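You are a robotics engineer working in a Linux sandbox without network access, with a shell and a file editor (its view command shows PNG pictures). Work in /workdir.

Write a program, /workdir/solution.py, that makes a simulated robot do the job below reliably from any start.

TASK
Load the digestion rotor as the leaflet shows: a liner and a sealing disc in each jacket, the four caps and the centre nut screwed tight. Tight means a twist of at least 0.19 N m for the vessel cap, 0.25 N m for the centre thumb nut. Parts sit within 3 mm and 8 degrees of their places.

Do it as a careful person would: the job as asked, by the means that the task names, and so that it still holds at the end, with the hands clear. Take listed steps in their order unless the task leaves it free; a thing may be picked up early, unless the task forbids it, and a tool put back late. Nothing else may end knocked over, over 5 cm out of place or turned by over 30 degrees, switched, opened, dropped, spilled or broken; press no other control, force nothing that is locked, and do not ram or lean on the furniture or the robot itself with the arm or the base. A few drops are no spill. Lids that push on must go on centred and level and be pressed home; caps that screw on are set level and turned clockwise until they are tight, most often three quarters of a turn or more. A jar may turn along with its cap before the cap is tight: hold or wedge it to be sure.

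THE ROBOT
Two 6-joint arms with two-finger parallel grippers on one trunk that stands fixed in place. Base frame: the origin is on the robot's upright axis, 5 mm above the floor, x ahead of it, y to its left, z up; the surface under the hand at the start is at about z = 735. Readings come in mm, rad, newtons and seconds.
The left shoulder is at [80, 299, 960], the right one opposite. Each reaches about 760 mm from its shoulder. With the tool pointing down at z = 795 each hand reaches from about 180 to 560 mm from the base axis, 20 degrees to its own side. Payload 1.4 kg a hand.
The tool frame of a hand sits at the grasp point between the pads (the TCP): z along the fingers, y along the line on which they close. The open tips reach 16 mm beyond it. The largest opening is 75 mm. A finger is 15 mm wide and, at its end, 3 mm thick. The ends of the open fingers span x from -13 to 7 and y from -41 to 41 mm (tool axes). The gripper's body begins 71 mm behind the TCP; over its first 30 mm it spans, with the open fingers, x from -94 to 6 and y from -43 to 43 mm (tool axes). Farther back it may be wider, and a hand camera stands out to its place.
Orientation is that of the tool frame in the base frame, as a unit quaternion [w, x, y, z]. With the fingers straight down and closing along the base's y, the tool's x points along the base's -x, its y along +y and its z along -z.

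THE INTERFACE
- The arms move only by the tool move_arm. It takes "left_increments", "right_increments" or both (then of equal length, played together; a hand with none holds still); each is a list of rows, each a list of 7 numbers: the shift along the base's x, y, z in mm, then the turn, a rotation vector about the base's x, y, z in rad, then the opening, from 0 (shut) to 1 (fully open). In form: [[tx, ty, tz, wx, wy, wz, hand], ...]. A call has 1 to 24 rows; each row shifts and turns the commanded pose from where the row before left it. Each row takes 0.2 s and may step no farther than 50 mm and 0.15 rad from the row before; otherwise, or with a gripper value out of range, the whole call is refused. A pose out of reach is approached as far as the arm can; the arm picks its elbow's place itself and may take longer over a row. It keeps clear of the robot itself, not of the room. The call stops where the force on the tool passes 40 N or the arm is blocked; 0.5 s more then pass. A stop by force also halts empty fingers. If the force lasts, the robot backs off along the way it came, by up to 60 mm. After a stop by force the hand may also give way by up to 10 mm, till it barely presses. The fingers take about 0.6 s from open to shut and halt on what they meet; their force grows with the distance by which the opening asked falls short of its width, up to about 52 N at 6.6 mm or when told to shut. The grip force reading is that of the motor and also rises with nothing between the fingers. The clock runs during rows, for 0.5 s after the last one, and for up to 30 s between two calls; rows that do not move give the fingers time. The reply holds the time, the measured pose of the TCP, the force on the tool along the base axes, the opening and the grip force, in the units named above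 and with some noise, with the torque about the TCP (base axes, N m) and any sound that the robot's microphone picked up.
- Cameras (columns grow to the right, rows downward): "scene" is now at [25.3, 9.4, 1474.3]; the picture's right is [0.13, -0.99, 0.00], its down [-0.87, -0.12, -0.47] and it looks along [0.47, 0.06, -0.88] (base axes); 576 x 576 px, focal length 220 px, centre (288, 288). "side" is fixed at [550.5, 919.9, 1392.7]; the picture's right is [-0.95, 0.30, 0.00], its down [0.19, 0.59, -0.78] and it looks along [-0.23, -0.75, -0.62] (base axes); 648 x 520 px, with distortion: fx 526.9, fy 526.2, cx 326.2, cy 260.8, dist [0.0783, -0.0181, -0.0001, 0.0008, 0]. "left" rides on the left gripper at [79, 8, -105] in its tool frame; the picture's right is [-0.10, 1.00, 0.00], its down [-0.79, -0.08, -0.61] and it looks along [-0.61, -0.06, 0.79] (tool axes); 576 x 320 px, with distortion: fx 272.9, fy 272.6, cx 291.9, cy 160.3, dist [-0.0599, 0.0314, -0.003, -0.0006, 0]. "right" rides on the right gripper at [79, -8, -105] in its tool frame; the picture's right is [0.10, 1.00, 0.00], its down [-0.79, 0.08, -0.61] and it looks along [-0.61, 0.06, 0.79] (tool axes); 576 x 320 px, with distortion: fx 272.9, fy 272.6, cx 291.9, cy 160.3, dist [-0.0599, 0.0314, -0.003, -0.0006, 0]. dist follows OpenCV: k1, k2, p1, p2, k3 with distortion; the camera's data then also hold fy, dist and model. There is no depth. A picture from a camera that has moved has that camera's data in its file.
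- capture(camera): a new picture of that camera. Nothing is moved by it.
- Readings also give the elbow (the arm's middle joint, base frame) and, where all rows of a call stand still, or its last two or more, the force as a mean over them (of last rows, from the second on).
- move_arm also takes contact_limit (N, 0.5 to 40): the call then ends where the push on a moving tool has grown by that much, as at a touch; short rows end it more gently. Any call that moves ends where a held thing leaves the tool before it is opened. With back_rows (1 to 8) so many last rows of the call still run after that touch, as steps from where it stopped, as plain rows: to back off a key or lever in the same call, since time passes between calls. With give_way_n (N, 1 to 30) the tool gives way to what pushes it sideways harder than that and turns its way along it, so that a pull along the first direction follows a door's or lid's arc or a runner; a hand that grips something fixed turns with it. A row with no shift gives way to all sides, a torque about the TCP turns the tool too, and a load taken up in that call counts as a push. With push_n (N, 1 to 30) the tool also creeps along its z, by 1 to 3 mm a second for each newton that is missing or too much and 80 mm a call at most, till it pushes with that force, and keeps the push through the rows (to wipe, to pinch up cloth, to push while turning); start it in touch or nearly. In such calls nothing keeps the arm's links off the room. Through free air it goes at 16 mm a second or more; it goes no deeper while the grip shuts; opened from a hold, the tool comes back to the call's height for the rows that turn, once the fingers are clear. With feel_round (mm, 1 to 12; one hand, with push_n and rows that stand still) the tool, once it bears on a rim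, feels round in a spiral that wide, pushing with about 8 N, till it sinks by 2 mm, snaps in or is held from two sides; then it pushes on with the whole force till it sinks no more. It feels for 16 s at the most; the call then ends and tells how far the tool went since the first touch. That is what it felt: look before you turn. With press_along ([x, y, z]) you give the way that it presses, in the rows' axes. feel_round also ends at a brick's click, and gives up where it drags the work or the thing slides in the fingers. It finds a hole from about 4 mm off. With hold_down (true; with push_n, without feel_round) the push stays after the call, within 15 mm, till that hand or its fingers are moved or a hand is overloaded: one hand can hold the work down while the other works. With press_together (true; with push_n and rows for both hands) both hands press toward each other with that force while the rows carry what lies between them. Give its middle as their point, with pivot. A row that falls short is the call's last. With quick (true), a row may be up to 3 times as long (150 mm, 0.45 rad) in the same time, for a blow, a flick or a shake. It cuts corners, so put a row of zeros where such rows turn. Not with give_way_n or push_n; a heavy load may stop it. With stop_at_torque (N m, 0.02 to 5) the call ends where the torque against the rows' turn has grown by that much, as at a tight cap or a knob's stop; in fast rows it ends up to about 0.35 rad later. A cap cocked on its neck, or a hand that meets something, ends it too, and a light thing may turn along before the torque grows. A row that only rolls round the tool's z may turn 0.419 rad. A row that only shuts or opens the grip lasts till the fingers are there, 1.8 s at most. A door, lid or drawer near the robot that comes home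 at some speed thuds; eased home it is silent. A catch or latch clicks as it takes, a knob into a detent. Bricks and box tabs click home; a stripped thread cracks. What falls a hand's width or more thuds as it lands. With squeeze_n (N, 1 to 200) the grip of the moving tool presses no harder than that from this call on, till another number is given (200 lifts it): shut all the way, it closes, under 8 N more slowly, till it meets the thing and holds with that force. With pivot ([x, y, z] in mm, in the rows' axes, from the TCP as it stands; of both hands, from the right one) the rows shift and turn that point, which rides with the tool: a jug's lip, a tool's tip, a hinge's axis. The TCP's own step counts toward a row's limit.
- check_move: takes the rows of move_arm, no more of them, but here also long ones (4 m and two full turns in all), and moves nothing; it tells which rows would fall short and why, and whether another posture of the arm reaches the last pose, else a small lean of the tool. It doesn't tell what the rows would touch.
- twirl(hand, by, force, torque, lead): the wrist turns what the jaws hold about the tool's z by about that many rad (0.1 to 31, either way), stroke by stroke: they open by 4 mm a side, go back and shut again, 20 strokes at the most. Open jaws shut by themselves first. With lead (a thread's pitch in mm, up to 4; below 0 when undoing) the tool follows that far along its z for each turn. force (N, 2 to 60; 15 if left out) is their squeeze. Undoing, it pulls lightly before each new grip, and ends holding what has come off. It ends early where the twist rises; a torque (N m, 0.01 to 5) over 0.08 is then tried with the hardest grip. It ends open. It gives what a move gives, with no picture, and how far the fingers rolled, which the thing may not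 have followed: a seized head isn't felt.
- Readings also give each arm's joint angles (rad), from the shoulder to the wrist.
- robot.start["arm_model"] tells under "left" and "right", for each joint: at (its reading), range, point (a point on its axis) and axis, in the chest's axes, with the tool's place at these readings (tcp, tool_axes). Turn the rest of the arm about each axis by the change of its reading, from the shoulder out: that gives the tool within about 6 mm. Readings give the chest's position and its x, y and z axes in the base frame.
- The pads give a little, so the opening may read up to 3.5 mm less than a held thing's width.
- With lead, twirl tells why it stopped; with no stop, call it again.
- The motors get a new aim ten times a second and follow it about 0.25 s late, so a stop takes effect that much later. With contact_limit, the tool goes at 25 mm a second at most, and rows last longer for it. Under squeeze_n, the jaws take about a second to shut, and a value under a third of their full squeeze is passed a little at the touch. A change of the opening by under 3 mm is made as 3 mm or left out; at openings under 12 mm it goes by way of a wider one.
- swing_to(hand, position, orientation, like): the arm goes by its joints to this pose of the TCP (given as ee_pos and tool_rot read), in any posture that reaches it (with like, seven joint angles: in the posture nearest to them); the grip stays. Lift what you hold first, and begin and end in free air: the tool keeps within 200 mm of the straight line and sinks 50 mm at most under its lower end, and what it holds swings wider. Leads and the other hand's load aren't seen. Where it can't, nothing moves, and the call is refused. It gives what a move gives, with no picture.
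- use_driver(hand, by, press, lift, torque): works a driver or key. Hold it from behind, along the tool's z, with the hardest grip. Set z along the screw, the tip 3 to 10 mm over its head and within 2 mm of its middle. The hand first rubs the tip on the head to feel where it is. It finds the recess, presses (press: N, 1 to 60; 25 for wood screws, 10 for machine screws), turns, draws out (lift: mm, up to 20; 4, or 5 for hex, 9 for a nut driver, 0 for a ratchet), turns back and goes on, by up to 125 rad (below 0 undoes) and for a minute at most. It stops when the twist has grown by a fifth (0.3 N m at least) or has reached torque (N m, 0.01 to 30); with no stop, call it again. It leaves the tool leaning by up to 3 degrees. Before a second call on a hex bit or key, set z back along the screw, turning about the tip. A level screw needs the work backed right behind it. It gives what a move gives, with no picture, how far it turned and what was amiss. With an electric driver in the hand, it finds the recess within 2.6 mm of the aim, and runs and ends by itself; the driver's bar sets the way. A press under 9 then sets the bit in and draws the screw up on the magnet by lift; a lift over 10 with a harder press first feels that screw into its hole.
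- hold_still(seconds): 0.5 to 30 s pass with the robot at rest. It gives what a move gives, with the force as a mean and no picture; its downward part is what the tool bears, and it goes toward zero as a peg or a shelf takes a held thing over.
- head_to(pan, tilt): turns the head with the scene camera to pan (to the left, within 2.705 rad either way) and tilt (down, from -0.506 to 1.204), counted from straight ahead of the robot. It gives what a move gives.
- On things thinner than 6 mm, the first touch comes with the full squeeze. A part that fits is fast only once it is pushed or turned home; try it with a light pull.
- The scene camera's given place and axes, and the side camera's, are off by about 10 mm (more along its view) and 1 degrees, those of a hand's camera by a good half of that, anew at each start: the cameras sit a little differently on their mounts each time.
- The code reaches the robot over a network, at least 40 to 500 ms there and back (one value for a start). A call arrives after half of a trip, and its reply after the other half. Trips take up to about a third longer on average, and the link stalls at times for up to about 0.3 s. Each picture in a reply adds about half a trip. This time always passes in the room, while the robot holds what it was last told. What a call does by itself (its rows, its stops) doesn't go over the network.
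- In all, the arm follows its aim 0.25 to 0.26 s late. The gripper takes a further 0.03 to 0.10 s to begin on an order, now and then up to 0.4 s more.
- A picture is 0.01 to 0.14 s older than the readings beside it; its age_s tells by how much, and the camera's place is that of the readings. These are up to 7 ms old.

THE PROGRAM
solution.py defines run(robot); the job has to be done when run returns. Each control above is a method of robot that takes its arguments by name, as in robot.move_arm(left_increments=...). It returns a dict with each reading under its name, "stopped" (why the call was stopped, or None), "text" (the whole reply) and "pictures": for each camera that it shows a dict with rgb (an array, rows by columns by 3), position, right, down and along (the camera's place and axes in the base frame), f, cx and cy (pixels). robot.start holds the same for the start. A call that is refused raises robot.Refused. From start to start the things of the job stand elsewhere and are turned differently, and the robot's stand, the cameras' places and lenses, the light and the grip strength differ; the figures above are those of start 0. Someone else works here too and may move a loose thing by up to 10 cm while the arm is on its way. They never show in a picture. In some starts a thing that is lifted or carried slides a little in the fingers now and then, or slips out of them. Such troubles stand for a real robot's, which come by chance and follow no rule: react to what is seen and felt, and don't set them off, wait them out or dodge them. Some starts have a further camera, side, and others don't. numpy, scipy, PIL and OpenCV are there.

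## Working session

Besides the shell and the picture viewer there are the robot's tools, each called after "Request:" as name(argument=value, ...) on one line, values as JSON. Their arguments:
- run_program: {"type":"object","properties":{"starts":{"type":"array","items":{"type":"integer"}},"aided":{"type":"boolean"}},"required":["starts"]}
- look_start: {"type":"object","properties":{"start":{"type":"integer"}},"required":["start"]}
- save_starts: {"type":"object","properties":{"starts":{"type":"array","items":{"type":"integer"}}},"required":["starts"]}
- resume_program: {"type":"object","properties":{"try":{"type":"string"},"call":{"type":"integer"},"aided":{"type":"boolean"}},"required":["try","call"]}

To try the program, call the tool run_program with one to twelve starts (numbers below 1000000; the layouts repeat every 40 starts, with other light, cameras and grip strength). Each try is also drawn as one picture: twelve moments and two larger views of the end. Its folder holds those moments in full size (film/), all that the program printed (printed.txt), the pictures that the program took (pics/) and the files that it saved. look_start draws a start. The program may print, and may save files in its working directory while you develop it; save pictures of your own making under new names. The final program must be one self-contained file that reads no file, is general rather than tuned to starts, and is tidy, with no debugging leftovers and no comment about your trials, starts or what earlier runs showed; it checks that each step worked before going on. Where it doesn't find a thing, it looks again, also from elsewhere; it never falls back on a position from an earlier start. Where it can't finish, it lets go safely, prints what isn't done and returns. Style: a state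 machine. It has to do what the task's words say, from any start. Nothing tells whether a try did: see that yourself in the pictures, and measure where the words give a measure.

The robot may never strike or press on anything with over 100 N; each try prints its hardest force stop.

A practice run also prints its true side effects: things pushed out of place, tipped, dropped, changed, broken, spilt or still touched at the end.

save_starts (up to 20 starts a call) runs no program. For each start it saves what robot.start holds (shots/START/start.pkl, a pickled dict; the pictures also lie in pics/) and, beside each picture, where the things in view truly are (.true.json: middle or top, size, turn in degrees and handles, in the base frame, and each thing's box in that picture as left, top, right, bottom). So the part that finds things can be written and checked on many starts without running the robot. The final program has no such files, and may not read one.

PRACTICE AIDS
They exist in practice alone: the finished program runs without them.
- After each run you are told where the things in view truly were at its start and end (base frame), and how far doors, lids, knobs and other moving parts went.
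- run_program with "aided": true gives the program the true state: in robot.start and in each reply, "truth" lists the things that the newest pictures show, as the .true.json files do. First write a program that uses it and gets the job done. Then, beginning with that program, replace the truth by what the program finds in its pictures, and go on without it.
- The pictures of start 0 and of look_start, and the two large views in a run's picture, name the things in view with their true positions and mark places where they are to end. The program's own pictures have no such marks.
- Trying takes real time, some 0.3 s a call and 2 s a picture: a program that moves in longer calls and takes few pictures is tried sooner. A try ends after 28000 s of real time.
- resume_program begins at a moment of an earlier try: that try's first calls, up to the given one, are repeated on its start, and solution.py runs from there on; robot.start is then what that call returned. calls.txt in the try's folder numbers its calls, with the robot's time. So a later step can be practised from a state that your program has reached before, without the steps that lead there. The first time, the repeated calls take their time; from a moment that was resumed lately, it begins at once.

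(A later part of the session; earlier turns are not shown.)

```bash
cd /workdir; cat src/10_geometry.py src/20_belief.py src/30_things.py
```

```text
"""Load a digestion rotor: jackets, liners, sealing discs, caps, shield and centre nut.

Lengths are in mm and angles in rad. One Kalman filter holds the places of all things together
with the errors of both arms and all cameras; it is fed with the outlines seen in each picture.
A state machine (class Job) surveys the bench, then fetches, seats and checks one part at a time.
"""
import itertools
import math
from collections import Counter, namedtuple

import cv2
import numpy as np
from scipy import ndimage
from scipy.spatial.transform import Rotation

PI = math.pi
EYE = np.eye(3)
SIDES = ('left', 'right')


# ---------------------------------------------------------------- geometry

def rotm(vector):
    return cv2.Rodrigues(np.asarray(vector, float))[0]


def rotv(matrix):
    return Rotation.from_matrix(matrix).as_rotvec()


def rx(angle):
    c, s = math.cos(angle), math.sin(angle)
    return np.array([[1, 0, 0], [0, c, -s], [0, s, c]])


def ry(angle):
    c, s = math.cos(angle), math.sin(angle)
    return np.array([[c, 0, s], [0, 1, 0], [-s, 0, c]])


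def rz(angle):
    c, s = math.cos(angle), math.sin(angle)
    return np.array([[c, -s, 0], [s, c, 0], [0, 0, 1]])


def up(height):
    return np.array([0.0, 0.0, height])


def norm(vector):
    return np.sqrt(np.sum(np.square(vector), axis=-1))


def unit(vector):
    return vector / (norm(vector)[..., None] + 1e-12)


def apart(a, b):
    """Level distance between two points."""
    return math.hypot(a[0] - b[0], a[1] - b[1])


def bearing(vector):
    return math.atan2(vector[1], vector[0])


def wrap(angle, period=2 * PI):
    return (angle + period / 2) % period - period / 2


def lean(R):
    """Angle between a frame's z axis and the vertical."""
    return math.acos(max(-1.0, min(1.0, R[2, 2])))


def swing(a, b):
    """The least rotation that turns one direction into another."""
    axis = np.cross(a, b)
    return rotm(unit(axis) * math.atan2(norm(axis), a @ b))


def circle(radius, z, count):
    angles = np.arange(count) * 2 * PI / count
    return np.c_[radius * np.cos(angles), radius * np.sin(angles), np.full(count, float(z))]


def grid(*axes):
    return np.stack(np.meshgrid(*axes, indexing='ij'), -1).reshape(-1, len(axes)).astype(float)


def box_points(low, high, step):
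    points = grid(*[np.linspace(a, b, math.ceil((b - a) / step) + 1) for a, b in zip(low, high)])
    return points[((points == low) | (points == high)).any(1)]


# ---------------------------------------------------------------- the robot's build

DOWN = np.diag([-1.0, 1.0, -1.0])
ARM_BASE = {'left': np.array([60.0, 300.0, 960.0]), 'right': np.array([60.0, -300.0, 960.0])}
UPPER_ARM, FOREARM, FOREARM_BEND, WRIST_LINK = 264.0, math.hypot(245, 60), math.atan2(60, 245), 74.0
WRIST_TO_TCP = np.array([44.0, 0.0, 166.3])
JOINT_LOW = np.array([-2.58, -1.535, 0.40, -1.535, -1.535, -2.059])
JOINT_HIGH = np.array([2.58, 2.059, 3.054, 1.535, 1.535, 2.059])
FULL_GAP = 75.0
GRIP_POINT = np.array([1.5, 0.0, 10.5])
BODY_COLUMNS = ((0, 0, 60, 1500), (65, 300, 66, 1010), (65, -300, 66, 1010))     # x, y, radius and top
CHEST_PLATE = (np.array([-150.0, -445.0, 795.0]), np.array([163.0, 445.0, 860.0]))


def tool_axes(yaw, tilt, bank=0.0):
    """Fingers down and closing across the yaw, pointing forward by the tilt and to the left by the bank."""
    return rz(yaw) @ rx(bank) @ ry(-tilt) @ DOWN


def tool_yaw(R):
    return math.atan2(-R[0, 1], R[1, 1])


def link_ends(q):
    """Shoulder, elbow and the two wrist joints, from the arm's base."""
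    swing, shoulder, elbow, wrist = q[:4]
    c, s, r, h = math.cos(swing), math.sin(swing), 20.0, 0.0
    points = [(r * c, r * s, h)]
    for length, angle in ((UPPER_ARM, shoulder), (FOREARM, shoulder + elbow - FOREARM_BEND),
                          (WRIST_LINK, shoulder + elbow + wrist)):
        r, h = r + length * math.sin(angle), h + length * math.cos(angle)
        points.append((r * c, r * s, h))
    return np.array(points)


def forward(q):
    """Pose of the TCP from the arm's base."""
    R = rz(q[0]) @ ry(q[1] + q[2] + q[3] - PI) @ rx(q[4]) @ rz(q[5]) @ DOWN
    return link_ends(q)[3] + R @ WRIST_TO_TCP, R


def inverse(p, R):
    """Joint angles for a pose of the TCP from the arm's base, or None beyond the reach."""
    wrist = p - R @ WRIST_TO_TCP
    swing = bearing(wrist)
    M = rz(-swing) @ R @ DOWN
    pitch = math.atan2(M[0, 2], M[2, 2])
    r = math.hypot(wrist[0], wrist[1]) - 20 + WRIST_LINK * math.sin(pitch)
    h = wrist[2] + WRIST_LINK * math.cos(pitch)
    cosine = (r * r + h * h - UPPER_ARM ** 2 - FOREARM ** 2) / (2 * UPPER_ARM * FOREARM)
    if abs(cosine) > 1:
        return None
    bend = math.acos(cosine)
    shoulder = math.atan2(r, h) - math.atan2(FOREARM * math.sin(bend), UPPER_ARM + FOREARM * cosine)
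    elbow = bend + FOREARM_BEND
    return np.array([swing, shoulder, elbow, pitch + PI - shoulder - elbow,
                     -math.asin(max(-1.0, min(1.0, M[1, 2]))), math.atan2(M[1, 0], M[1, 1])])


def jacobian(q):
    """Shift and turn of the TCP for a turn of each joint."""
    p, R = forward(q)
    columns = []
    for step in 1e-5 * np.eye(6):
        p1, R1 = forward(q + step)
        turn = R1 @ R.T
        columns.append(np.r_[p1 - p, turn[2, 1], turn[0, 2], turn[1, 0]] / 1e-5)
    return np.array(columns).T


def joint_margin(q):
    return -1.0 if q is None else float(min((q - JOINT_LOW).min(), (JOINT_HIGH - q).min()))


def gravity_load(q):
    """Each joint's load from the arm's weight, scaled by how far that joint gives."""
    pitch = q[1] + q[2] + q[3] - PI
    wrist = -(99 + 60 * math.cos(q[4])) * math.sin(pitch)
    elbow = wrist + 2.4 * FOREARM * math.sin(q[1] + q[2] - FOREARM_BEND)
    shoulder = elbow + 3.6 * UPPER_ARM * math.sin(q[1])
    return np.array([0, shoulder, elbow, 4 * wrist, -240 * math.sin(q[4]) * math.cos(pitch), 0]) * 9.81e-3


def finger_points():
    points = []
    for z in np.r_[np.linspace(16, -55, 14), -62, -70]:
        rise = min(1.0, (16 - z) / 71)
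        front, thick = -4 - 90 * rise, 3 + 22 * rise
        for x in np.linspace(front, 7, int((7 - front) / 6) + 2):
            points += [(x, 2 * rise, z), (x, thick, z)]
        for y in np.arange(2 * rise + 5, thick - 1, 5):
            points += [(front, y, z), (7, y, z)]
    return np.array(points)


FINGER = finger_points()
GRIPPER_BODY = np.vstack([box_points((-94, -43, -85), (6, 43, -66), 9),
                          box_points((-88, -30, -200), (-14, 30, -85), 15),
                          box_points((-14, -12, -116), (75, 12, -107), 12),
                          box_points((72, -22, -132), (103, 22, -100), 12),
                          box_points((-80, -95, -200), (-8, 95, -136), 24)])
FINGER_BACK = np.array([(7, 0, 17), (7, 3, 17), (7, 7, -12), (7, 24, -52), (7, 24, -75), (7, 0, -75)], float)
FINGER_INSIDE = np.array([(7, 0, 17), (-6, 0, 17), (-19, 0, 0), (-45, 0, -36), (-90, 0, -60), (7, 0, -75)], float)
FINGER_OUTLINES = (((7, 2.3, 12), (7, 6.6, -12), 1), ((7, 7.4, -14), (7, 21.4, -48), 1),
                   ((-8.2, 0, 12), (-18, 0, 0), -1), ((-20.8, 0, -4), (-33.5, 0, -24), -1))


def hand_points(gap):
    """Points on the surface of the gripper, in the tool frame."""
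    finger = FINGER + [0, gap / 2, 0]
    return np.vstack([finger, finger * [1, -1, 1], GRIPPER_BODY])


# ---------------------------------------------------------------- what is believed

class Belief:
    """The joint covariance of all uncertain frames; each frame keeps its own mean."""

    def __init__(self):
        self.cov = np.zeros((0, 0))
        self.members = []

    def enrol(self, member, sigma):
        first = len(self.cov)
        self.cov = np.pad(self.cov, (0, len(sigma)))
        self.cov[first:, first:] = np.diag(np.square(sigma))
        self.members.append(member)
        return slice(first, first + len(sigma))

    def means(self):
        return [member.mean() for member in self.members]

    def set_means(self, means, change):
        for member, mean in zip(self.members, means):
            member.set_mean(mean, change[member.slot])


class Frame:
    """An uncertain rigid pose within a parent frame."""

    def __init__(self, belief, parent, p, R, sigma):
        self.belief, self.parent, self.p, self.R = belief, parent, np.array(p, float), R
        self.slot = belief.enrol(self, sigma)

    def parent_pose(self):
        return self.parent.pose() if self.parent else (np.zeros(3), EYE)

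    def pose(self):
        p, R = self.parent_pose()
        return p + R @ self.p, R @ self.R

    def mean(self):
        return self.p, self.R

    def set_mean(self, mean, change):
        self.p, self.R = mean[0] + change[:3], rotm(change[3:]) @ mean[1]

    def own_motions(self):
        return np.eye(6)

    def motions(self):
        """How the frame shifts at the world's origin and turns with each number of the belief."""
        total = self.parent.motions() if self.parent else np.zeros((6, len(self.belief.cov)))
        axes, own = self.parent_pose()[1], self.own_motions()
        turn = axes @ own[3:]
        total[:, self.slot] = np.vstack([axes @ own[:3] + np.cross(self.pose()[0], turn.T).T, turn])
        return total

    def loosen(self, sigma, pivot=None):
        """Allow for a shift, and a turn about the pivot, both in the parent's axes."""
        spread = np.diag(np.array(sigma, float))
        if pivot is not None:
            spread[:3, 3:] = np.cross(spread[3:, 3:].T, self.p - pivot).T
        self.belief.cov[self.slot, self.slot] += spread @ spread.T

    def put(self, parent, p, R, sigma, pivot=None):
        """Start afresh from a pose within a parent."""
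        self.parent, self.p, self.R = parent, np.array(p, float), R
        self.belief.cov[self.slot, :] = 0
        self.belief.cov[:, self.slot] = 0
        self.loosen(sigma, pivot)

    def pose_in(self, other):
        (p, R), (origin, axes) = self.pose(), other.pose()
        return (p - origin) @ axes, axes.T @ R


class Tool(Frame):
    """The true TCP. Each joint is off its reading by an offset, sag, play and a local remainder."""
    SIGMA = np.array([[12, 12, 12, 50, 50, 50], [0, 1.2, 1.5, 2.5, 3, 0],
                      [1.5, .8, .8, 1, 1, 1], [1, 1, 1.2, 2.5, 2.5, 2.5]]) * 1e-3
    USUAL = np.array([[0, 0, 0, 0, 0, 0], [0, .6, .5, 2, 3.5, 0],
                      [-2.5, -1, -.5, -.5, -1, -.6], [0, 0, 0, 0, 0, 0]]) * 1e-3

    def __init__(self, belief, side, q):
        self.side, self.errors, self.q, self.play, self.gap = side, self.USUAL.copy(), q, np.zeros(6), FULL_GAP
        base = Frame(belief, None, ARM_BASE[side], EYE, [3, 3, 3, .006, .006, .003])
        super().__init__(belief, base, *forward(q), self.SIGMA.ravel())
        self.move(q, self.play)
        self.barred = []    # joint angles that the arm was stopped from reaching

    @staticmethod
    def causes(q, play):
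        return np.array([np.ones(6), gravity_load(q), play, np.ones(6)])

    def true_angles(self, q, play):
        return q + (self.errors * self.causes(q, play)).sum(0)

    def move(self, q, play):
        """Take new readings; the local remainder fades as the arm goes elsewhere."""
        kept = math.exp(-norm(q - self.q) / 1.5)
        rest = slice(self.slot.stop - 6, self.slot.stop)
        self.belief.cov[rest, :] *= kept
        self.belief.cov[:, rest] *= kept
        self.belief.cov[rest, rest] += np.diag((1 - kept ** 2) * self.SIGMA[3] ** 2)
        self.q, self.play = q, play
        self.set_mean(self.errors * [[1], [1], [1], [kept]], np.zeros(24))

    def mean(self):
        return self.errors

    def set_mean(self, mean, change):
        self.errors = mean + change.reshape(4, 6)
        self.p, self.R = forward(self.true_angles(self.q, self.play))

    def own_motions(self):
        joints = jacobian(self.true_angles(self.q, self.play))
        return np.hstack([joints * cause for cause in self.causes(self.q, self.play)])

    def trouble_at(self, q):
        """About how often the arm was stopped on its way to such joint angles."""
        return sum(math.exp(-(norm(q - barred) / 0.3) ** 2) for barred in self.barred)

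    def pose_at(self, q):
        """Where the TCP would truly be at these readings."""
        (origin, axes), (p, R) = self.parent_pose(), forward(self.true_angles(q, np.zeros(6)))
        return origin + axes @ p, axes @ R

    def solve(self, p, R):
        """The readings at which the TCP truly has this pose, or None."""
        origin, axes = self.parent_pose()
        angles = inverse((p - origin) @ axes, axes.T @ R)
        if angles is None:
            return None
        q = angles - self.errors[0]
        return q + angles - self.true_angles(q, np.zeros(6))


# ---------------------------------------------------------------- the things of the job

OTHER, WHITE, OCHRE, RED, BLUE, NAVY, BLACK, STEEL = range(8)
END, WALL, BORE = range(3)
HEX_NORMALS = circle(1, 0, 6)[:3, :2]


class Solid:
    """A round or six-sided prism along z. The bevels are those of its foot, its top and its bore's mouth."""

    def __init__(self, colour, radius, bottom, top, bore=0.0, bevels=(0, 0, 0), six_sided=False, at=(0, 0)):
        self.colour, self.radius, self.bottom, self.top = colour, radius, bottom, top
        self.bore, self.six_sided, self.at = bore, six_sided, np.array([at[0], at[1], 0.0])
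        if six_sided:
            outward, slide = np.repeat(circle(1, 0, 6), 6, 0), np.tile(np.linspace(-.45, .45, 6), 6)[:, None]
        else:
            outward, slide = circle(1, 0, 72 if radius > 40 else 28 if radius > 11 else 12), 0
        along = np.cross(up(1), outward)
        rims = [(radius, bottom, 1, -1, bevels[0]), (radius, top, 1, 1, bevels[1])]
        rims += [(bore, bottom, -1, -1, 0), (bore, top, -1, 1, bevels[2])] if bore else []
        self.corners = np.vstack([r * (outward + slide * along) + up(z) for r, z, _, _, _ in rims])
        self.wall_cuts = np.vstack([bevel * out * outward for _, _, out, _, bevel in rims])
        self.end_cuts = np.repeat([up(bevel * end) for _, _, _, end, bevel in rims], len(outward), 0)
        self.tangents = np.tile(along, (len(rims), 1))

    def crossing(self, eye, rays, radius):
        """Where rays enter and leave the endless prism of this radius."""
        if self.six_sided:
            start, rate = HEX_NORMALS @ eye[:2], rays[:, :2] @ HEX_NORMALS.T + 1e-12
            a, b = (-radius - start) / rate, (radius - start) / rate
            return np.minimum(a, b).max(1), np.maximum(a, b).min(1)
        a, b = rays[:, 0] ** 2 + rays[:, 1] ** 2 + 1e-12, rays[:, :2] @ eye[:2]
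        square = b * b - a * (eye[:2] @ eye[:2] - radius ** 2)
        root = np.sqrt(np.maximum(square, 0))
        return np.where(square > 0, (-b - root) / a, np.inf), np.where(square > 0, (root - b) / a, -np.inf)

    def hit(self, eye, rays):
        """Distance along each ray and the face that it meets."""
        eye = eye - self.at
        a, b = (self.bottom - eye[2]) / (rays[:, 2] + 1e-12), (self.top - eye[2]) / (rays[:, 2] + 1e-12)
        near, far = np.minimum(a, b), np.maximum(a, b)
        enter, leave = self.crossing(eye, rays, self.radius)
        distance, face = np.maximum(near, enter), np.where(enter > near, WALL, END)
        if self.bore:
            bore_enter, bore_leave = self.crossing(eye, rays, self.bore)
            within = (bore_enter < distance) & (distance < bore_leave)
            distance, face = np.where(within, bore_leave, distance), np.where(within, BORE, face)
        return np.where((distance < np.minimum(far, leave)) & (distance > 0), distance, np.inf), face

    def outline(self, eye):
        """Points on the rims and sides as seen from the eye, without and with the bevels, and their tangents."""
        eye = eye - self.at
        facing_wall, facing_end = (((eye - self.corners) * cuts).sum(1) for cuts in (self.wall_cuts, self.end_cuts))
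        on_end = (facing_wall * facing_end < 0) & (abs(facing_wall) > abs(facing_end))
        rims = self.corners - np.where(on_end[:, None], self.wall_cuts, self.end_cuts)
        if self.six_sided:
            angles, radius = (np.arange(6) + .5) * PI / 3, self.radius / math.cos(PI / 6)
        else:
            half = math.acos(min(1.0, self.radius / max(1e-6, math.hypot(eye[0], eye[1]))))
            angles, radius = bearing(eye) + np.array([-half, half]), self.radius
        count = int(np.clip((self.top - self.bottom) / 3, 2, 14))
        angle, z = grid(angles, self.bottom + (self.top - self.bottom) * (np.arange(count) + .5) / count).T
        sides = np.c_[radius * np.cos(angle), radius * np.sin(angle), z]
        return (np.vstack([self.corners, sides]) + self.at, np.vstack([rims, sides]) + self.at,
                np.vstack([self.tangents, np.tile(up(1), (len(z), 1))]))


SOCKETS = np.array([(39.0, 39.0, 0), (-39.0, 39.0, 0), (-39.0, -39.0, 0), (39.0, -39.0, 0)])
ROTOR_SOLIDS = [Solid(WHITE, 88, 3.6, 16, 0, (0, 2, 0)), Solid(WHITE, 10.1, 16, 124.8), Solid(STEEL, 4.5, 124.8, 161.3)] + \
               [Solid(NAVY, 23, 16, 31.8, 17.9, (0, 0, 2), True, socket) for socket in SOCKETS]

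# body: the prism that a search looks for; grip and width: where the fingers take the part;
# entry and seat: height of its foot over the bench where it first meets its place, and where it rests.
Kind = namedtuple('Kind', 'name count height radius body solids grip width entry seat')
ROTOR = Kind('rotor', 1, 162, 88, ROTOR_SOLIDS[0], ROTOR_SOLIDS, 0, 0, 0, 0)
JACKET = Kind('jacket', 4, 80, 20, Solid(OCHRE, 19, 0, 80),
              [Solid(OCHRE, 17.7, 0, 17.8, six_sided=True), Solid(OCHRE, 18.75, 17.8, 80, 14.6, (0, 0, 1.2))],
              70, 36.5, 32, 16)
LINER = Kind('liner', 4, 72, 17.3, Solid(WHITE, 14.8, 0, 72),
             [Solid(WHITE, 14.55, 0, 62, 11.45, (0.6, 0, 0)), Solid(WHITE, 17.3, 62, 72, 11.45, (0, 0.2, 1.4)),
              Solid(WHITE, 11.5, 0, 4)], 68, 33, 96, 34)
DISC = Kind('sealing disc', 4, 18, 16.5, Solid(RED, 16.5, 9.5, 18),
            [Solid(WHITE, 11.3, 0, 9.5, 0, (1.4, 0, 0)), Solid(RED, 16.5, 9.5, 18, 0, (0, 0.6, 0))],
            17, 31.7, 106, 96.5)
CAP = Kind('cap', 4, 38, 24.5, Solid(BLUE, 24, 0, 38),
           [Solid(BLUE, 24.35, 0, 38, 18.5, (1.4, 1.9, 0)), Solid(BLUE, 20, 31, 37.9)], 31, 47.5, 114.5, 94)
SHIELD = Kind('shield', 1, 24, 76, Solid(OCHRE, 76, 0, 6),
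              [Solid(OCHRE, 76, 0, 6.2, 0, (0, 0.5, 0)), Solid(WHITE, 19.1, 6.2, 24.2, 5.25, (0, 0.7, 0.4))],
              16, 37.2, 162, 125)
NUT = Kind('centre nut', 1, 24, 19, Solid(BLACK, 19, 6, 24),
           [Solid(BLACK, 8, 0, 6), Solid(BLACK, 19, 6, 24, 5.1, (0, 0.6, 0.2))], 15, 36.5, 162, 157)
LEAFLET_ORDER = (JACKET, LINER, DISC, CAP, SHIELD, NUT)


class Thing(Frame):
    """The rotor or a part. Its parent is the bench, the thing that it sits on or the tool that holds it."""

    def __init__(self, belief, kind):
        super().__init__(belief, None, np.zeros(3), EYE, np.zeros(6))
        self.kind = kind
        self.support = 0.0      # share of its outline that the last picture of it confirmed
        self.seen_in = None     # the last picture that confirmed it
        self.certain = False    # seen too well to be something else
        self.flats_known = False

    def centre(self):
        p, R = self.pose()
        return p + R[:, 2] * self.kind.height / 2

    def bound(self):
        return math.hypot(self.kind.radius, self.kind.height / 2) + 1

    def rides_on(self, base):
        return self is base or isinstance(self.parent, Thing) and self.parent.rides_on(base)

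    def upright(self):
        return lean(self.pose()[1]) < 0.3

    def perched(self):
        """Whether a loose part stands on the rotor or on its load."""
        return self.upright() and self.p[2] > 14


def cast(things, eye, rays):
    """For each ray the distance, colour and face of what it meets first."""
    nearest, colour, face = np.full(len(rays), np.inf), np.full(len(rays), OTHER), np.full(len(rays), END)
    for thing in things:
        offset = thing.centre() - eye
        close = np.flatnonzero(offset @ offset - (rays @ offset) ** 2 < thing.bound() ** 2)
        if not len(close):
            continue
        p, R = thing.pose()
        local_eye, local_rays = (eye - p) @ R, rays[close] @ R
        for solid in thing.kind.solids:
            distance, met = solid.hit(local_eye, local_rays)
            first = distance < nearest[close]
            index = close[first]
            nearest[index], colour[index], face[index] = distance[first], solid.colour, met[first]
    return nearest, colour, face
```

```bash
cd /workdir; cat src/40_view.py
```

```text
# ---------------------------------------------------------------- pictures

def ramp(value, low, high):
    return np.clip((value - low) / (high - low), 0, 1)


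def picture_pose(picture):
    axes = np.array([picture['right'], picture['down'], picture['along']]).T
    return np.array(picture['position'], float), Rotation.from_matrix(axes).as_matrix()


class View:
    """A picture with its lens, its camera's frame, and how well each pixel matches each colour."""

    def __init__(self, picture, camera, tools, bench_z):
        self.camera = camera
        self.raw = np.asarray(picture['rgb'])
        self.height, self.width = self.raw.shape[:2]
        self.focal = np.array([picture['f'], picture.get('fy', picture['f'])])
        self.middle = np.array([picture['cx'], picture['cy']]) - 0.5
        self.distortion = np.array(picture.get('dist', np.zeros(5)), float)
        self.eye, self.axes = camera.pose()
        self.tools = tools
        self.mask_robot()
        self.rgb = self.balanced(bench_z)
        self.likeness = self.classify(cv2.GaussianBlur(self.rgb, (0, 0), 0.6))

    def project(self, points):
        local = (points - self.eye) @ self.axes
        depth = np.maximum(local[..., 2], 1e-3)
        x, y = np.clip(local[..., 0] / depth, -20, 20), np.clip(local[..., 1] / depth, -20, 20)
        k1, k2, p1, p2, k3 = self.distortion
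        r2 = np.minimum(x * x + y * y, 2.0)
        gain = 1 + r2 * (k1 + r2 * (k2 + r2 * k3)) + 2 * p1 * y + 2 * p2 * x
        return np.stack([x * gain + p2 * r2, y * gain + p1 * r2], -1) * self.focal + self.middle

    def rays(self, pixels):
        level = (np.asarray(pixels, float).reshape(-1, 1, 2) - self.middle) / self.focal
        level = cv2.undistortPoints(level, EYE, self.distortion).reshape(-1, 2)
        return unit(np.c_[level, np.ones(len(level))] @ self.axes.T)

    @staticmethod
    def sample(image, pixels, beyond=0.0):
        flat = np.clip(pixels, -9, 9999).astype(np.float32).reshape(-1, 2)
        sheet = np.resize(flat, (len(flat) // 512 + 1, 512, 2))
        values = cv2.remap(image, sheet, None, cv2.INTER_LINEAR, borderValue=beyond)
        return values.reshape((-1,) + image.shape[2:])[:len(flat)].reshape(pixels.shape[:-1] + image.shape[2:])

    def mm_per_pixel(self, points):
        return norm(points - self.eye) / self.focal[0]

    def paint(self, mask, points, hull=True):
        points = points[(points - self.eye) @ self.axes[:, 2] > 15]
        if len(points) > 2:
            pixels = self.project(points).round().astype(np.int32)
            cv2.fillPoly(mask, [cv2.convexHull(pixels) if hull else pixels], 1.0)

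    def mask_robot(self):
        """Mark where the robot hides the bench (hidden) and where it hides a held part (covered)."""
        hidden, covered = np.zeros((2, self.height, self.width), np.float32)
        self.paint(hidden, box_points(*CHEST_PLATE, 40) + [10, 0, 0])
        dark = cv2.blur(self.raw[..., 1], (3, 3)) < 0.7 * np.median(np.r_[self.raw[hidden == 0, 1], 110])
        hidden = cv2.morphologyEx(hidden * dark, cv2.MORPH_OPEN, np.ones((17, 17)))
        for tool in self.tools:
            p, R = tool.pose()
            for sign in (1, -1):
                back, inside = [(face + [0, tool.gap / 2, 0]) * [1, sign, 1] @ R.T + p
                                for face in (FINGER_BACK, FINGER_INSIDE)]
                if tool is self.camera.parent:
                    self.paint(covered, back, False)
                    self.paint(hidden, inside, False)
                else:
                    self.paint(hidden, np.vstack([back, inside]))
            if tool is self.camera.parent:
                self.paint(covered, box_points((-20, -45, -90), (7, 45, -58), 20) @ R.T + p)
                continue
            self.paint(hidden, GRIPPER_BODY @ R.T + p)
            joints = link_ends(tool.q) + ARM_BASE[tool.side]
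            ball = 48 * unit(box_points((-1, -1, -1), (1, 1, 1), 1))
            for a, b in zip(joints, joints[1:]):
                self.paint(hidden, np.vstack([ball + a + (b - a) * share for share in np.linspace(0, 1, 5)]))
        self.covered = cv2.dilate(covered, np.ones((3, 3)))
        self.hidden = cv2.dilate(np.maximum(hidden, covered), np.ones((7, 7)))
        for mask in (self.covered, self.hidden):
            mask[:4], mask[-4:], mask[:, :4], mask[:, -4:] = 1, 1, 1, 1

    def balanced(self, bench_z):
        """The picture with its brightness and colour cast set by the bench top."""
        rgb, bench = self.raw.astype(np.float32), np.array([100, 112, 122], np.float32)
        pixels = grid(np.arange(6, self.width, 6), np.arange(6, self.height, 6))
        rays = self.rays(pixels)
        spots = self.eye + rays * ((bench_z - self.eye[2]) / np.minimum(rays[:, 2], -1e-3))[:, None]
        colours = self.sample(rgb, pixels) + 1
        blueness = np.log(colours[:, 2] / colours[:, 0])
        plain = (abs(spots[:, 0] - 480) < 320) & (abs(spots[:, 1]) < 750) & (abs(blueness - 0.2) < 0.17) & \
                (colours[:, 1] > 45) & (colours[:, 1] < 185) & (self.sample(self.hidden, pixels) < 0.5)
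        if plain.sum() < 40:
            return rgb
        level = np.percentile(colours[plain, 1], 40)
        tint = np.median(colours[plain] / colours[plain, 1:2], 0)
        return rgb * (np.clip(bench / bench[1] / tint, 0.88, 1.14) * np.clip(108 / level, 0.6, 1.8)).astype(np.float32)

    @staticmethod
    def classify(rgb):
        red, green, blue = np.log(rgb + 6).transpose(2, 0, 1)
        warmth, redness, light = red - blue, red - green, rgb[..., 1]
        grey = ramp(warmth, -0.17, -0.09) * ramp(warmth, 0.30, 0.18)
        reddish = ramp(redness - 0.62 * warmth, -0.03, 0.08)
        likeness = {WHITE: grey * ramp(light, 70, 115),
                    OCHRE: ramp(warmth, 0.22, 0.45) * ramp(redness, 0.03, 0.12) * (1 - reddish),
                    RED: ramp(redness, 0.15, 0.4) * reddish,
                    BLUE: ramp(warmth, -0.40, -0.62),
                    NAVY: ramp(warmth, -0.28, -0.45),
                    BLACK: ramp(light, 98, 74) * ramp(abs(warmth) - 0.1 * ramp(light, 60, 35), 0.22, 0.12)}
        likeness[STEEL] = grey
        return {colour: np.ascontiguousarray(image, np.float32) for colour, image in likeness.items()}

    def mask_of(self, things, margin):
        """The pixels that the robot or these things account for."""
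        mask = self.hidden.copy()
        for thing in things:
            p, R = thing.pose()
            for solid in thing.kind.solids:
                ends = (solid.bottom - margin / 2, solid.top + margin / 2)
                self.paint(mask, np.vstack([circle(solid.radius + margin, z, 16) + solid.at for z in ends]) @ R.T + p)
        return mask

    def shows(self, colour, points, mask):
        """Mean likeness over the last axis of the points, and the share of them that is not masked."""
        pixels = self.project(points)
        clear = 1 - self.sample(mask, pixels, 1.0)
        return (self.sample(self.likeness[colour], pixels) * clear).sum(-1) / (clear.sum(-1) + 0.5), clear.mean(-1)

    def match(self, kind, feet, axes, mask):
        """How much it looks as if a part had its foot and its axis so, for many such poses."""
        body = kind.body
        sight = feet + axes * (body.bottom + body.top) / 2 - self.eye
        across = unit(np.cross(axes, sight))
        away = np.cross(across, axes) * -np.sign((sight * axes).sum(-1, keepdims=True) + 1e-9)
        levels = np.linspace(body.bottom + 1, body.top - 1, 4)
        inner = np.vstack([circle(0.75 * body.radius, z, 8) for z in levels])
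        arc = circle(1, 0, 8)[1:4]
        rim = np.vstack([np.tile([(1, 0, 0), (-1, 0, 0)], (4, 1)), arc, -arc])
        rim_levels = np.r_[np.repeat(levels, 2), [body.top + 3] * 3, [body.bottom - 3] * 3]
        frames = np.stack([across, away, axes + 0 * across], 1)
        radius = body.radius + np.maximum(4, 2 * norm(sight) / self.focal[0])
        outer = rim * radius[:, None, None] + rim_levels[:, None] * up(1)
        filled, visible = self.shows(body.colour, feet[:, None] + inner @ frames, mask)
        spilt, _ = self.shows(body.colour, feet[:, None] + outer @ frames, mask)
        return (filled - 0.8 * spilt) * ramp(visible, 0.15, 0.6)


class Outline:
    """Points on the visible edges of a frame, and where a view shows these edges."""

    def __init__(self, view, frame, points, tangents, colours, darker):
        self.view, self.frame, self.points, self.tangents = view, frame, points, tangents
        self.colours, self.darker = colours, darker
        self.found, self.normals, self.trust = np.zeros((len(points), 2)), None, np.zeros(len(points))

    @staticmethod
    def trace(view, frame, points, tangents):
        p, R = frame.pose()
        placed = points @ R.T + p
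        pixels = view.project(placed)
        along = unit(view.project(placed + 0.2 * tangents @ R.T) - pixels)
        return placed, pixels, np.c_[along[:, 1], -along[:, 0]]

    @classmethod
    def of_thing(cls, view, thing, scene):
        """The outline of a thing together with all that sits on it."""
        pieces = []
        for member in (other for other in scene if other.rides_on(thing)):
            (p, R), (at, axes) = member.pose(), member.pose_in(thing)
            for solid in member.kind.solids:
                corners, points, tangents = solid.outline((view.eye - p) @ R)
                pieces.append((corners @ axes.T + at, points @ axes.T + at, tangents @ axes.T))
        corners, points, tangents = (np.vstack(column) for column in zip(*pieces))
        placed, pixels, normals = cls.trace(view, thing, corners, tangents)
        mask = view.covered if thing.parent is view.camera.parent else view.hidden
        index = np.flatnonzero(view.sample(mask, pixels, 1.0) < 0.5)
        if not len(index):
            return cls(view, thing, points[index], tangents[index], np.zeros((0, 2), int), np.zeros(0))
        probes = pixels[index, None] + np.array([-2, -0.3, 0.3, 2])[:, None] * normals[index, None]
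        depth, colour, face = (column.reshape(-1, 4) for column in cast(scene, view.eye, view.rays(probes)))
        nearer, slack = norm(placed[index] - view.eye)[:, None] - depth[:, 1:3], 2 + 2 * view.mm_per_pixel(placed[index])
        bore, alike = face == BORE, colour[:, :-1] == colour[:, 1:]
        darker = (bore[:, 2:].all(1) * 1.0 - bore[:, :2].all(1)) * (bore[:, 1] != bore[:, 2]) * alike[:, 1]
        clean = ((alike == [True, False, True]).all(1) | (darker != 0)) & (nearer.max(1) < 9 + slack) & (nearer.min(1) < slack)
        return cls(view, thing, points[index[clean]], tangents[index[clean]], colour[clean, 1:3], darker[clean])

    @classmethod
    def of_fingers(cls, view, tool):
        points, tangents, outward = [], [], []
        for sign in (1, -1):
            for a, b, side in FINGER_OUTLINES:
                line = (np.linspace(a, b, 10) + [0, tool.gap / 2, 0]) * [1, sign, 1]
                points.append(line)
                tangents.append(np.tile(unit(line[1] - line[0]), (10, 1)))
                outward.append(np.tile([0, sign * side, 0], (10, 1)))
        points, tangents = np.vstack(points), np.vstack(tangents)
        _, pixels, normals = cls.trace(view, tool, points, tangents)
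        beside = cls.trace(view, tool, points + np.vstack(outward), tangents)[1]
        leaving = ((beside - pixels) * normals).sum(1) > 0
        colours = np.where(leaving[:, None], [BLACK, OTHER], [OTHER, BLACK])
        return cls(view, tool, points, tangents, colours, np.where(leaving, -1.0, 1.0))

    def quality(self, step, before, after):
        """How well a step in colour between two pixels suits each edge; the edges run along the first axis."""
        like = np.zeros((2, 2) + before.shape[:-1])
        for side in (0, 1):
            for colour in set(self.colours[:, side]) - {OTHER}:
                rows = self.colours[:, side] == colour
                like[side][:, rows] = self.view.sample(self.view.likeness[colour], np.array([before[rows], after[rows]]))
        first, second = self.colours[:, :1], self.colours[:, 1:]
        fits_before = np.where(first == OTHER, 1 - 0.75 * like[1, 0], 0.15 + 0.85 * like[0, 0])
        fits_after = np.where(second == OTHER, 1 - 0.75 * like[0, 1], 0.15 + 0.85 * like[1, 1])
        fits = np.where(first == second, 0.6 * np.maximum(fits_before, fits_after), fits_before * fits_after)
        return ramp(norm(step), 0.35, 1.6) * fits * (self.darker[:, None] * step.sum(-1) <= 0)

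    def scan(self, shifts, blur):
        """How well the outline suits the view, give or take so many pixels, after each of these shifts."""
        view = self.view
        placed, _, normals = self.trace(view, self.frame, self.points, self.tangents)
        pixels = view.project(placed[:, None] + shifts)
        before, after = pixels - blur * normals[:, None], pixels + blur * normals[:, None]
        step = np.sqrt(view.sample(view.rgb, after) + 10) - np.sqrt(view.sample(view.rgb, before) + 10)
        return self.quality(step, before, after).mean(0)

    def search(self, reach):
        """Look across each edge, this many pixels either way, for the step between its two colours."""
        view = self.view
        _, pixels, normals = self.trace(view, self.frame, self.points, self.tangents)
        offsets = np.arange(-reach - 2.5, reach + 2.51, 0.5)
        lines = pixels[:, None] + offsets[:, None] * normals[:, None]
        along = np.c_[-normals[:, 1], normals[:, 0]][:, None]
        profile = np.sqrt(sum(view.sample(view.rgb, lines + k * along) for k in (-1, 0, 1)) / 3 + 10)
        step = profile[:, 6:-2] - profile[:, 2:-6]
        strength = norm(step)
        quality = self.quality(step, lines[:, :-8], lines[:, 8:])[:, 1:-1]
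        quality *= (strength[:, 1:-1] >= strength[:, 2:]) & (strength[:, 1:-1] > strength[:, :-2])
        offsets = offsets[5:-5]
        best = (quality * np.sqrt(np.minimum(strength[:, 1:-1], 4)) * np.exp(-0.5 * (offsets / reach) ** 2)).argmax(1)
        rows = np.arange(len(best))
        a, b, c = (strength[rows, best + k] for k in range(3))
        shift = offsets[best] + np.clip(0.25 * (a - c) / np.minimum(a - 2 * b + c, -1e-6), -0.25, 0.25)
        self.found, self.normals = pixels + shift[:, None] * normals, normals
        self.trust = ramp(quality[rows, best], 0.05, 0.5)

    def misses(self):
        p, R = self.frame.pose()
        return ((self.found - self.view.project(self.points @ R.T + p)) * self.normals).sum(1)

    def slopes(self):
        """How far each edge moves in the picture with a shift or turn of the frame against the camera."""
        p, R = self.frame.pose()
        placed = self.points @ R.T + p
        moved = self.view.project(placed[:, None] + 0.01 * EYE) - self.view.project(placed)[:, None]
        by_shift = (moved * self.normals[:, None]).sum(-1) / 0.01
        return np.c_[by_shift, np.cross(placed, by_shift)]

    def support(self):
        """The share of the outline that the view bears out."""
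        return float(np.mean(np.minimum(1, 2.5 * self.trust) * ramp(abs(self.misses()), 1.8, 0.9)))

    def correct(self, prior, change, tolerance):
        """One round of the iterated Kalman update. Returns the change from the prior and the new covariance."""
        belief, view = self.frame.belief, self.view
        misses, slopes = self.misses(), self.slopes()
        weights = self.trust / (1 + (misses / tolerance) ** 2) ** 2
        weights = weights / (0.45 ** 2 * (1 + weights.sum() / 15))
        relative = self.frame.motions() - view.camera.motions()
        information, spread = slopes.T * weights @ slopes, belief.cov @ relative.T
        gain = spread @ np.linalg.inv(np.eye(6) + information @ relative @ spread)
        change = gain @ (slopes.T @ (weights * misses) + information @ relative @ change)
        belief.set_means(prior, change)
        view.eye, view.axes = view.camera.pose()
        learnt = gain @ information @ spread.T
        return change, belief.cov - (learnt + learnt.T) / 2
```

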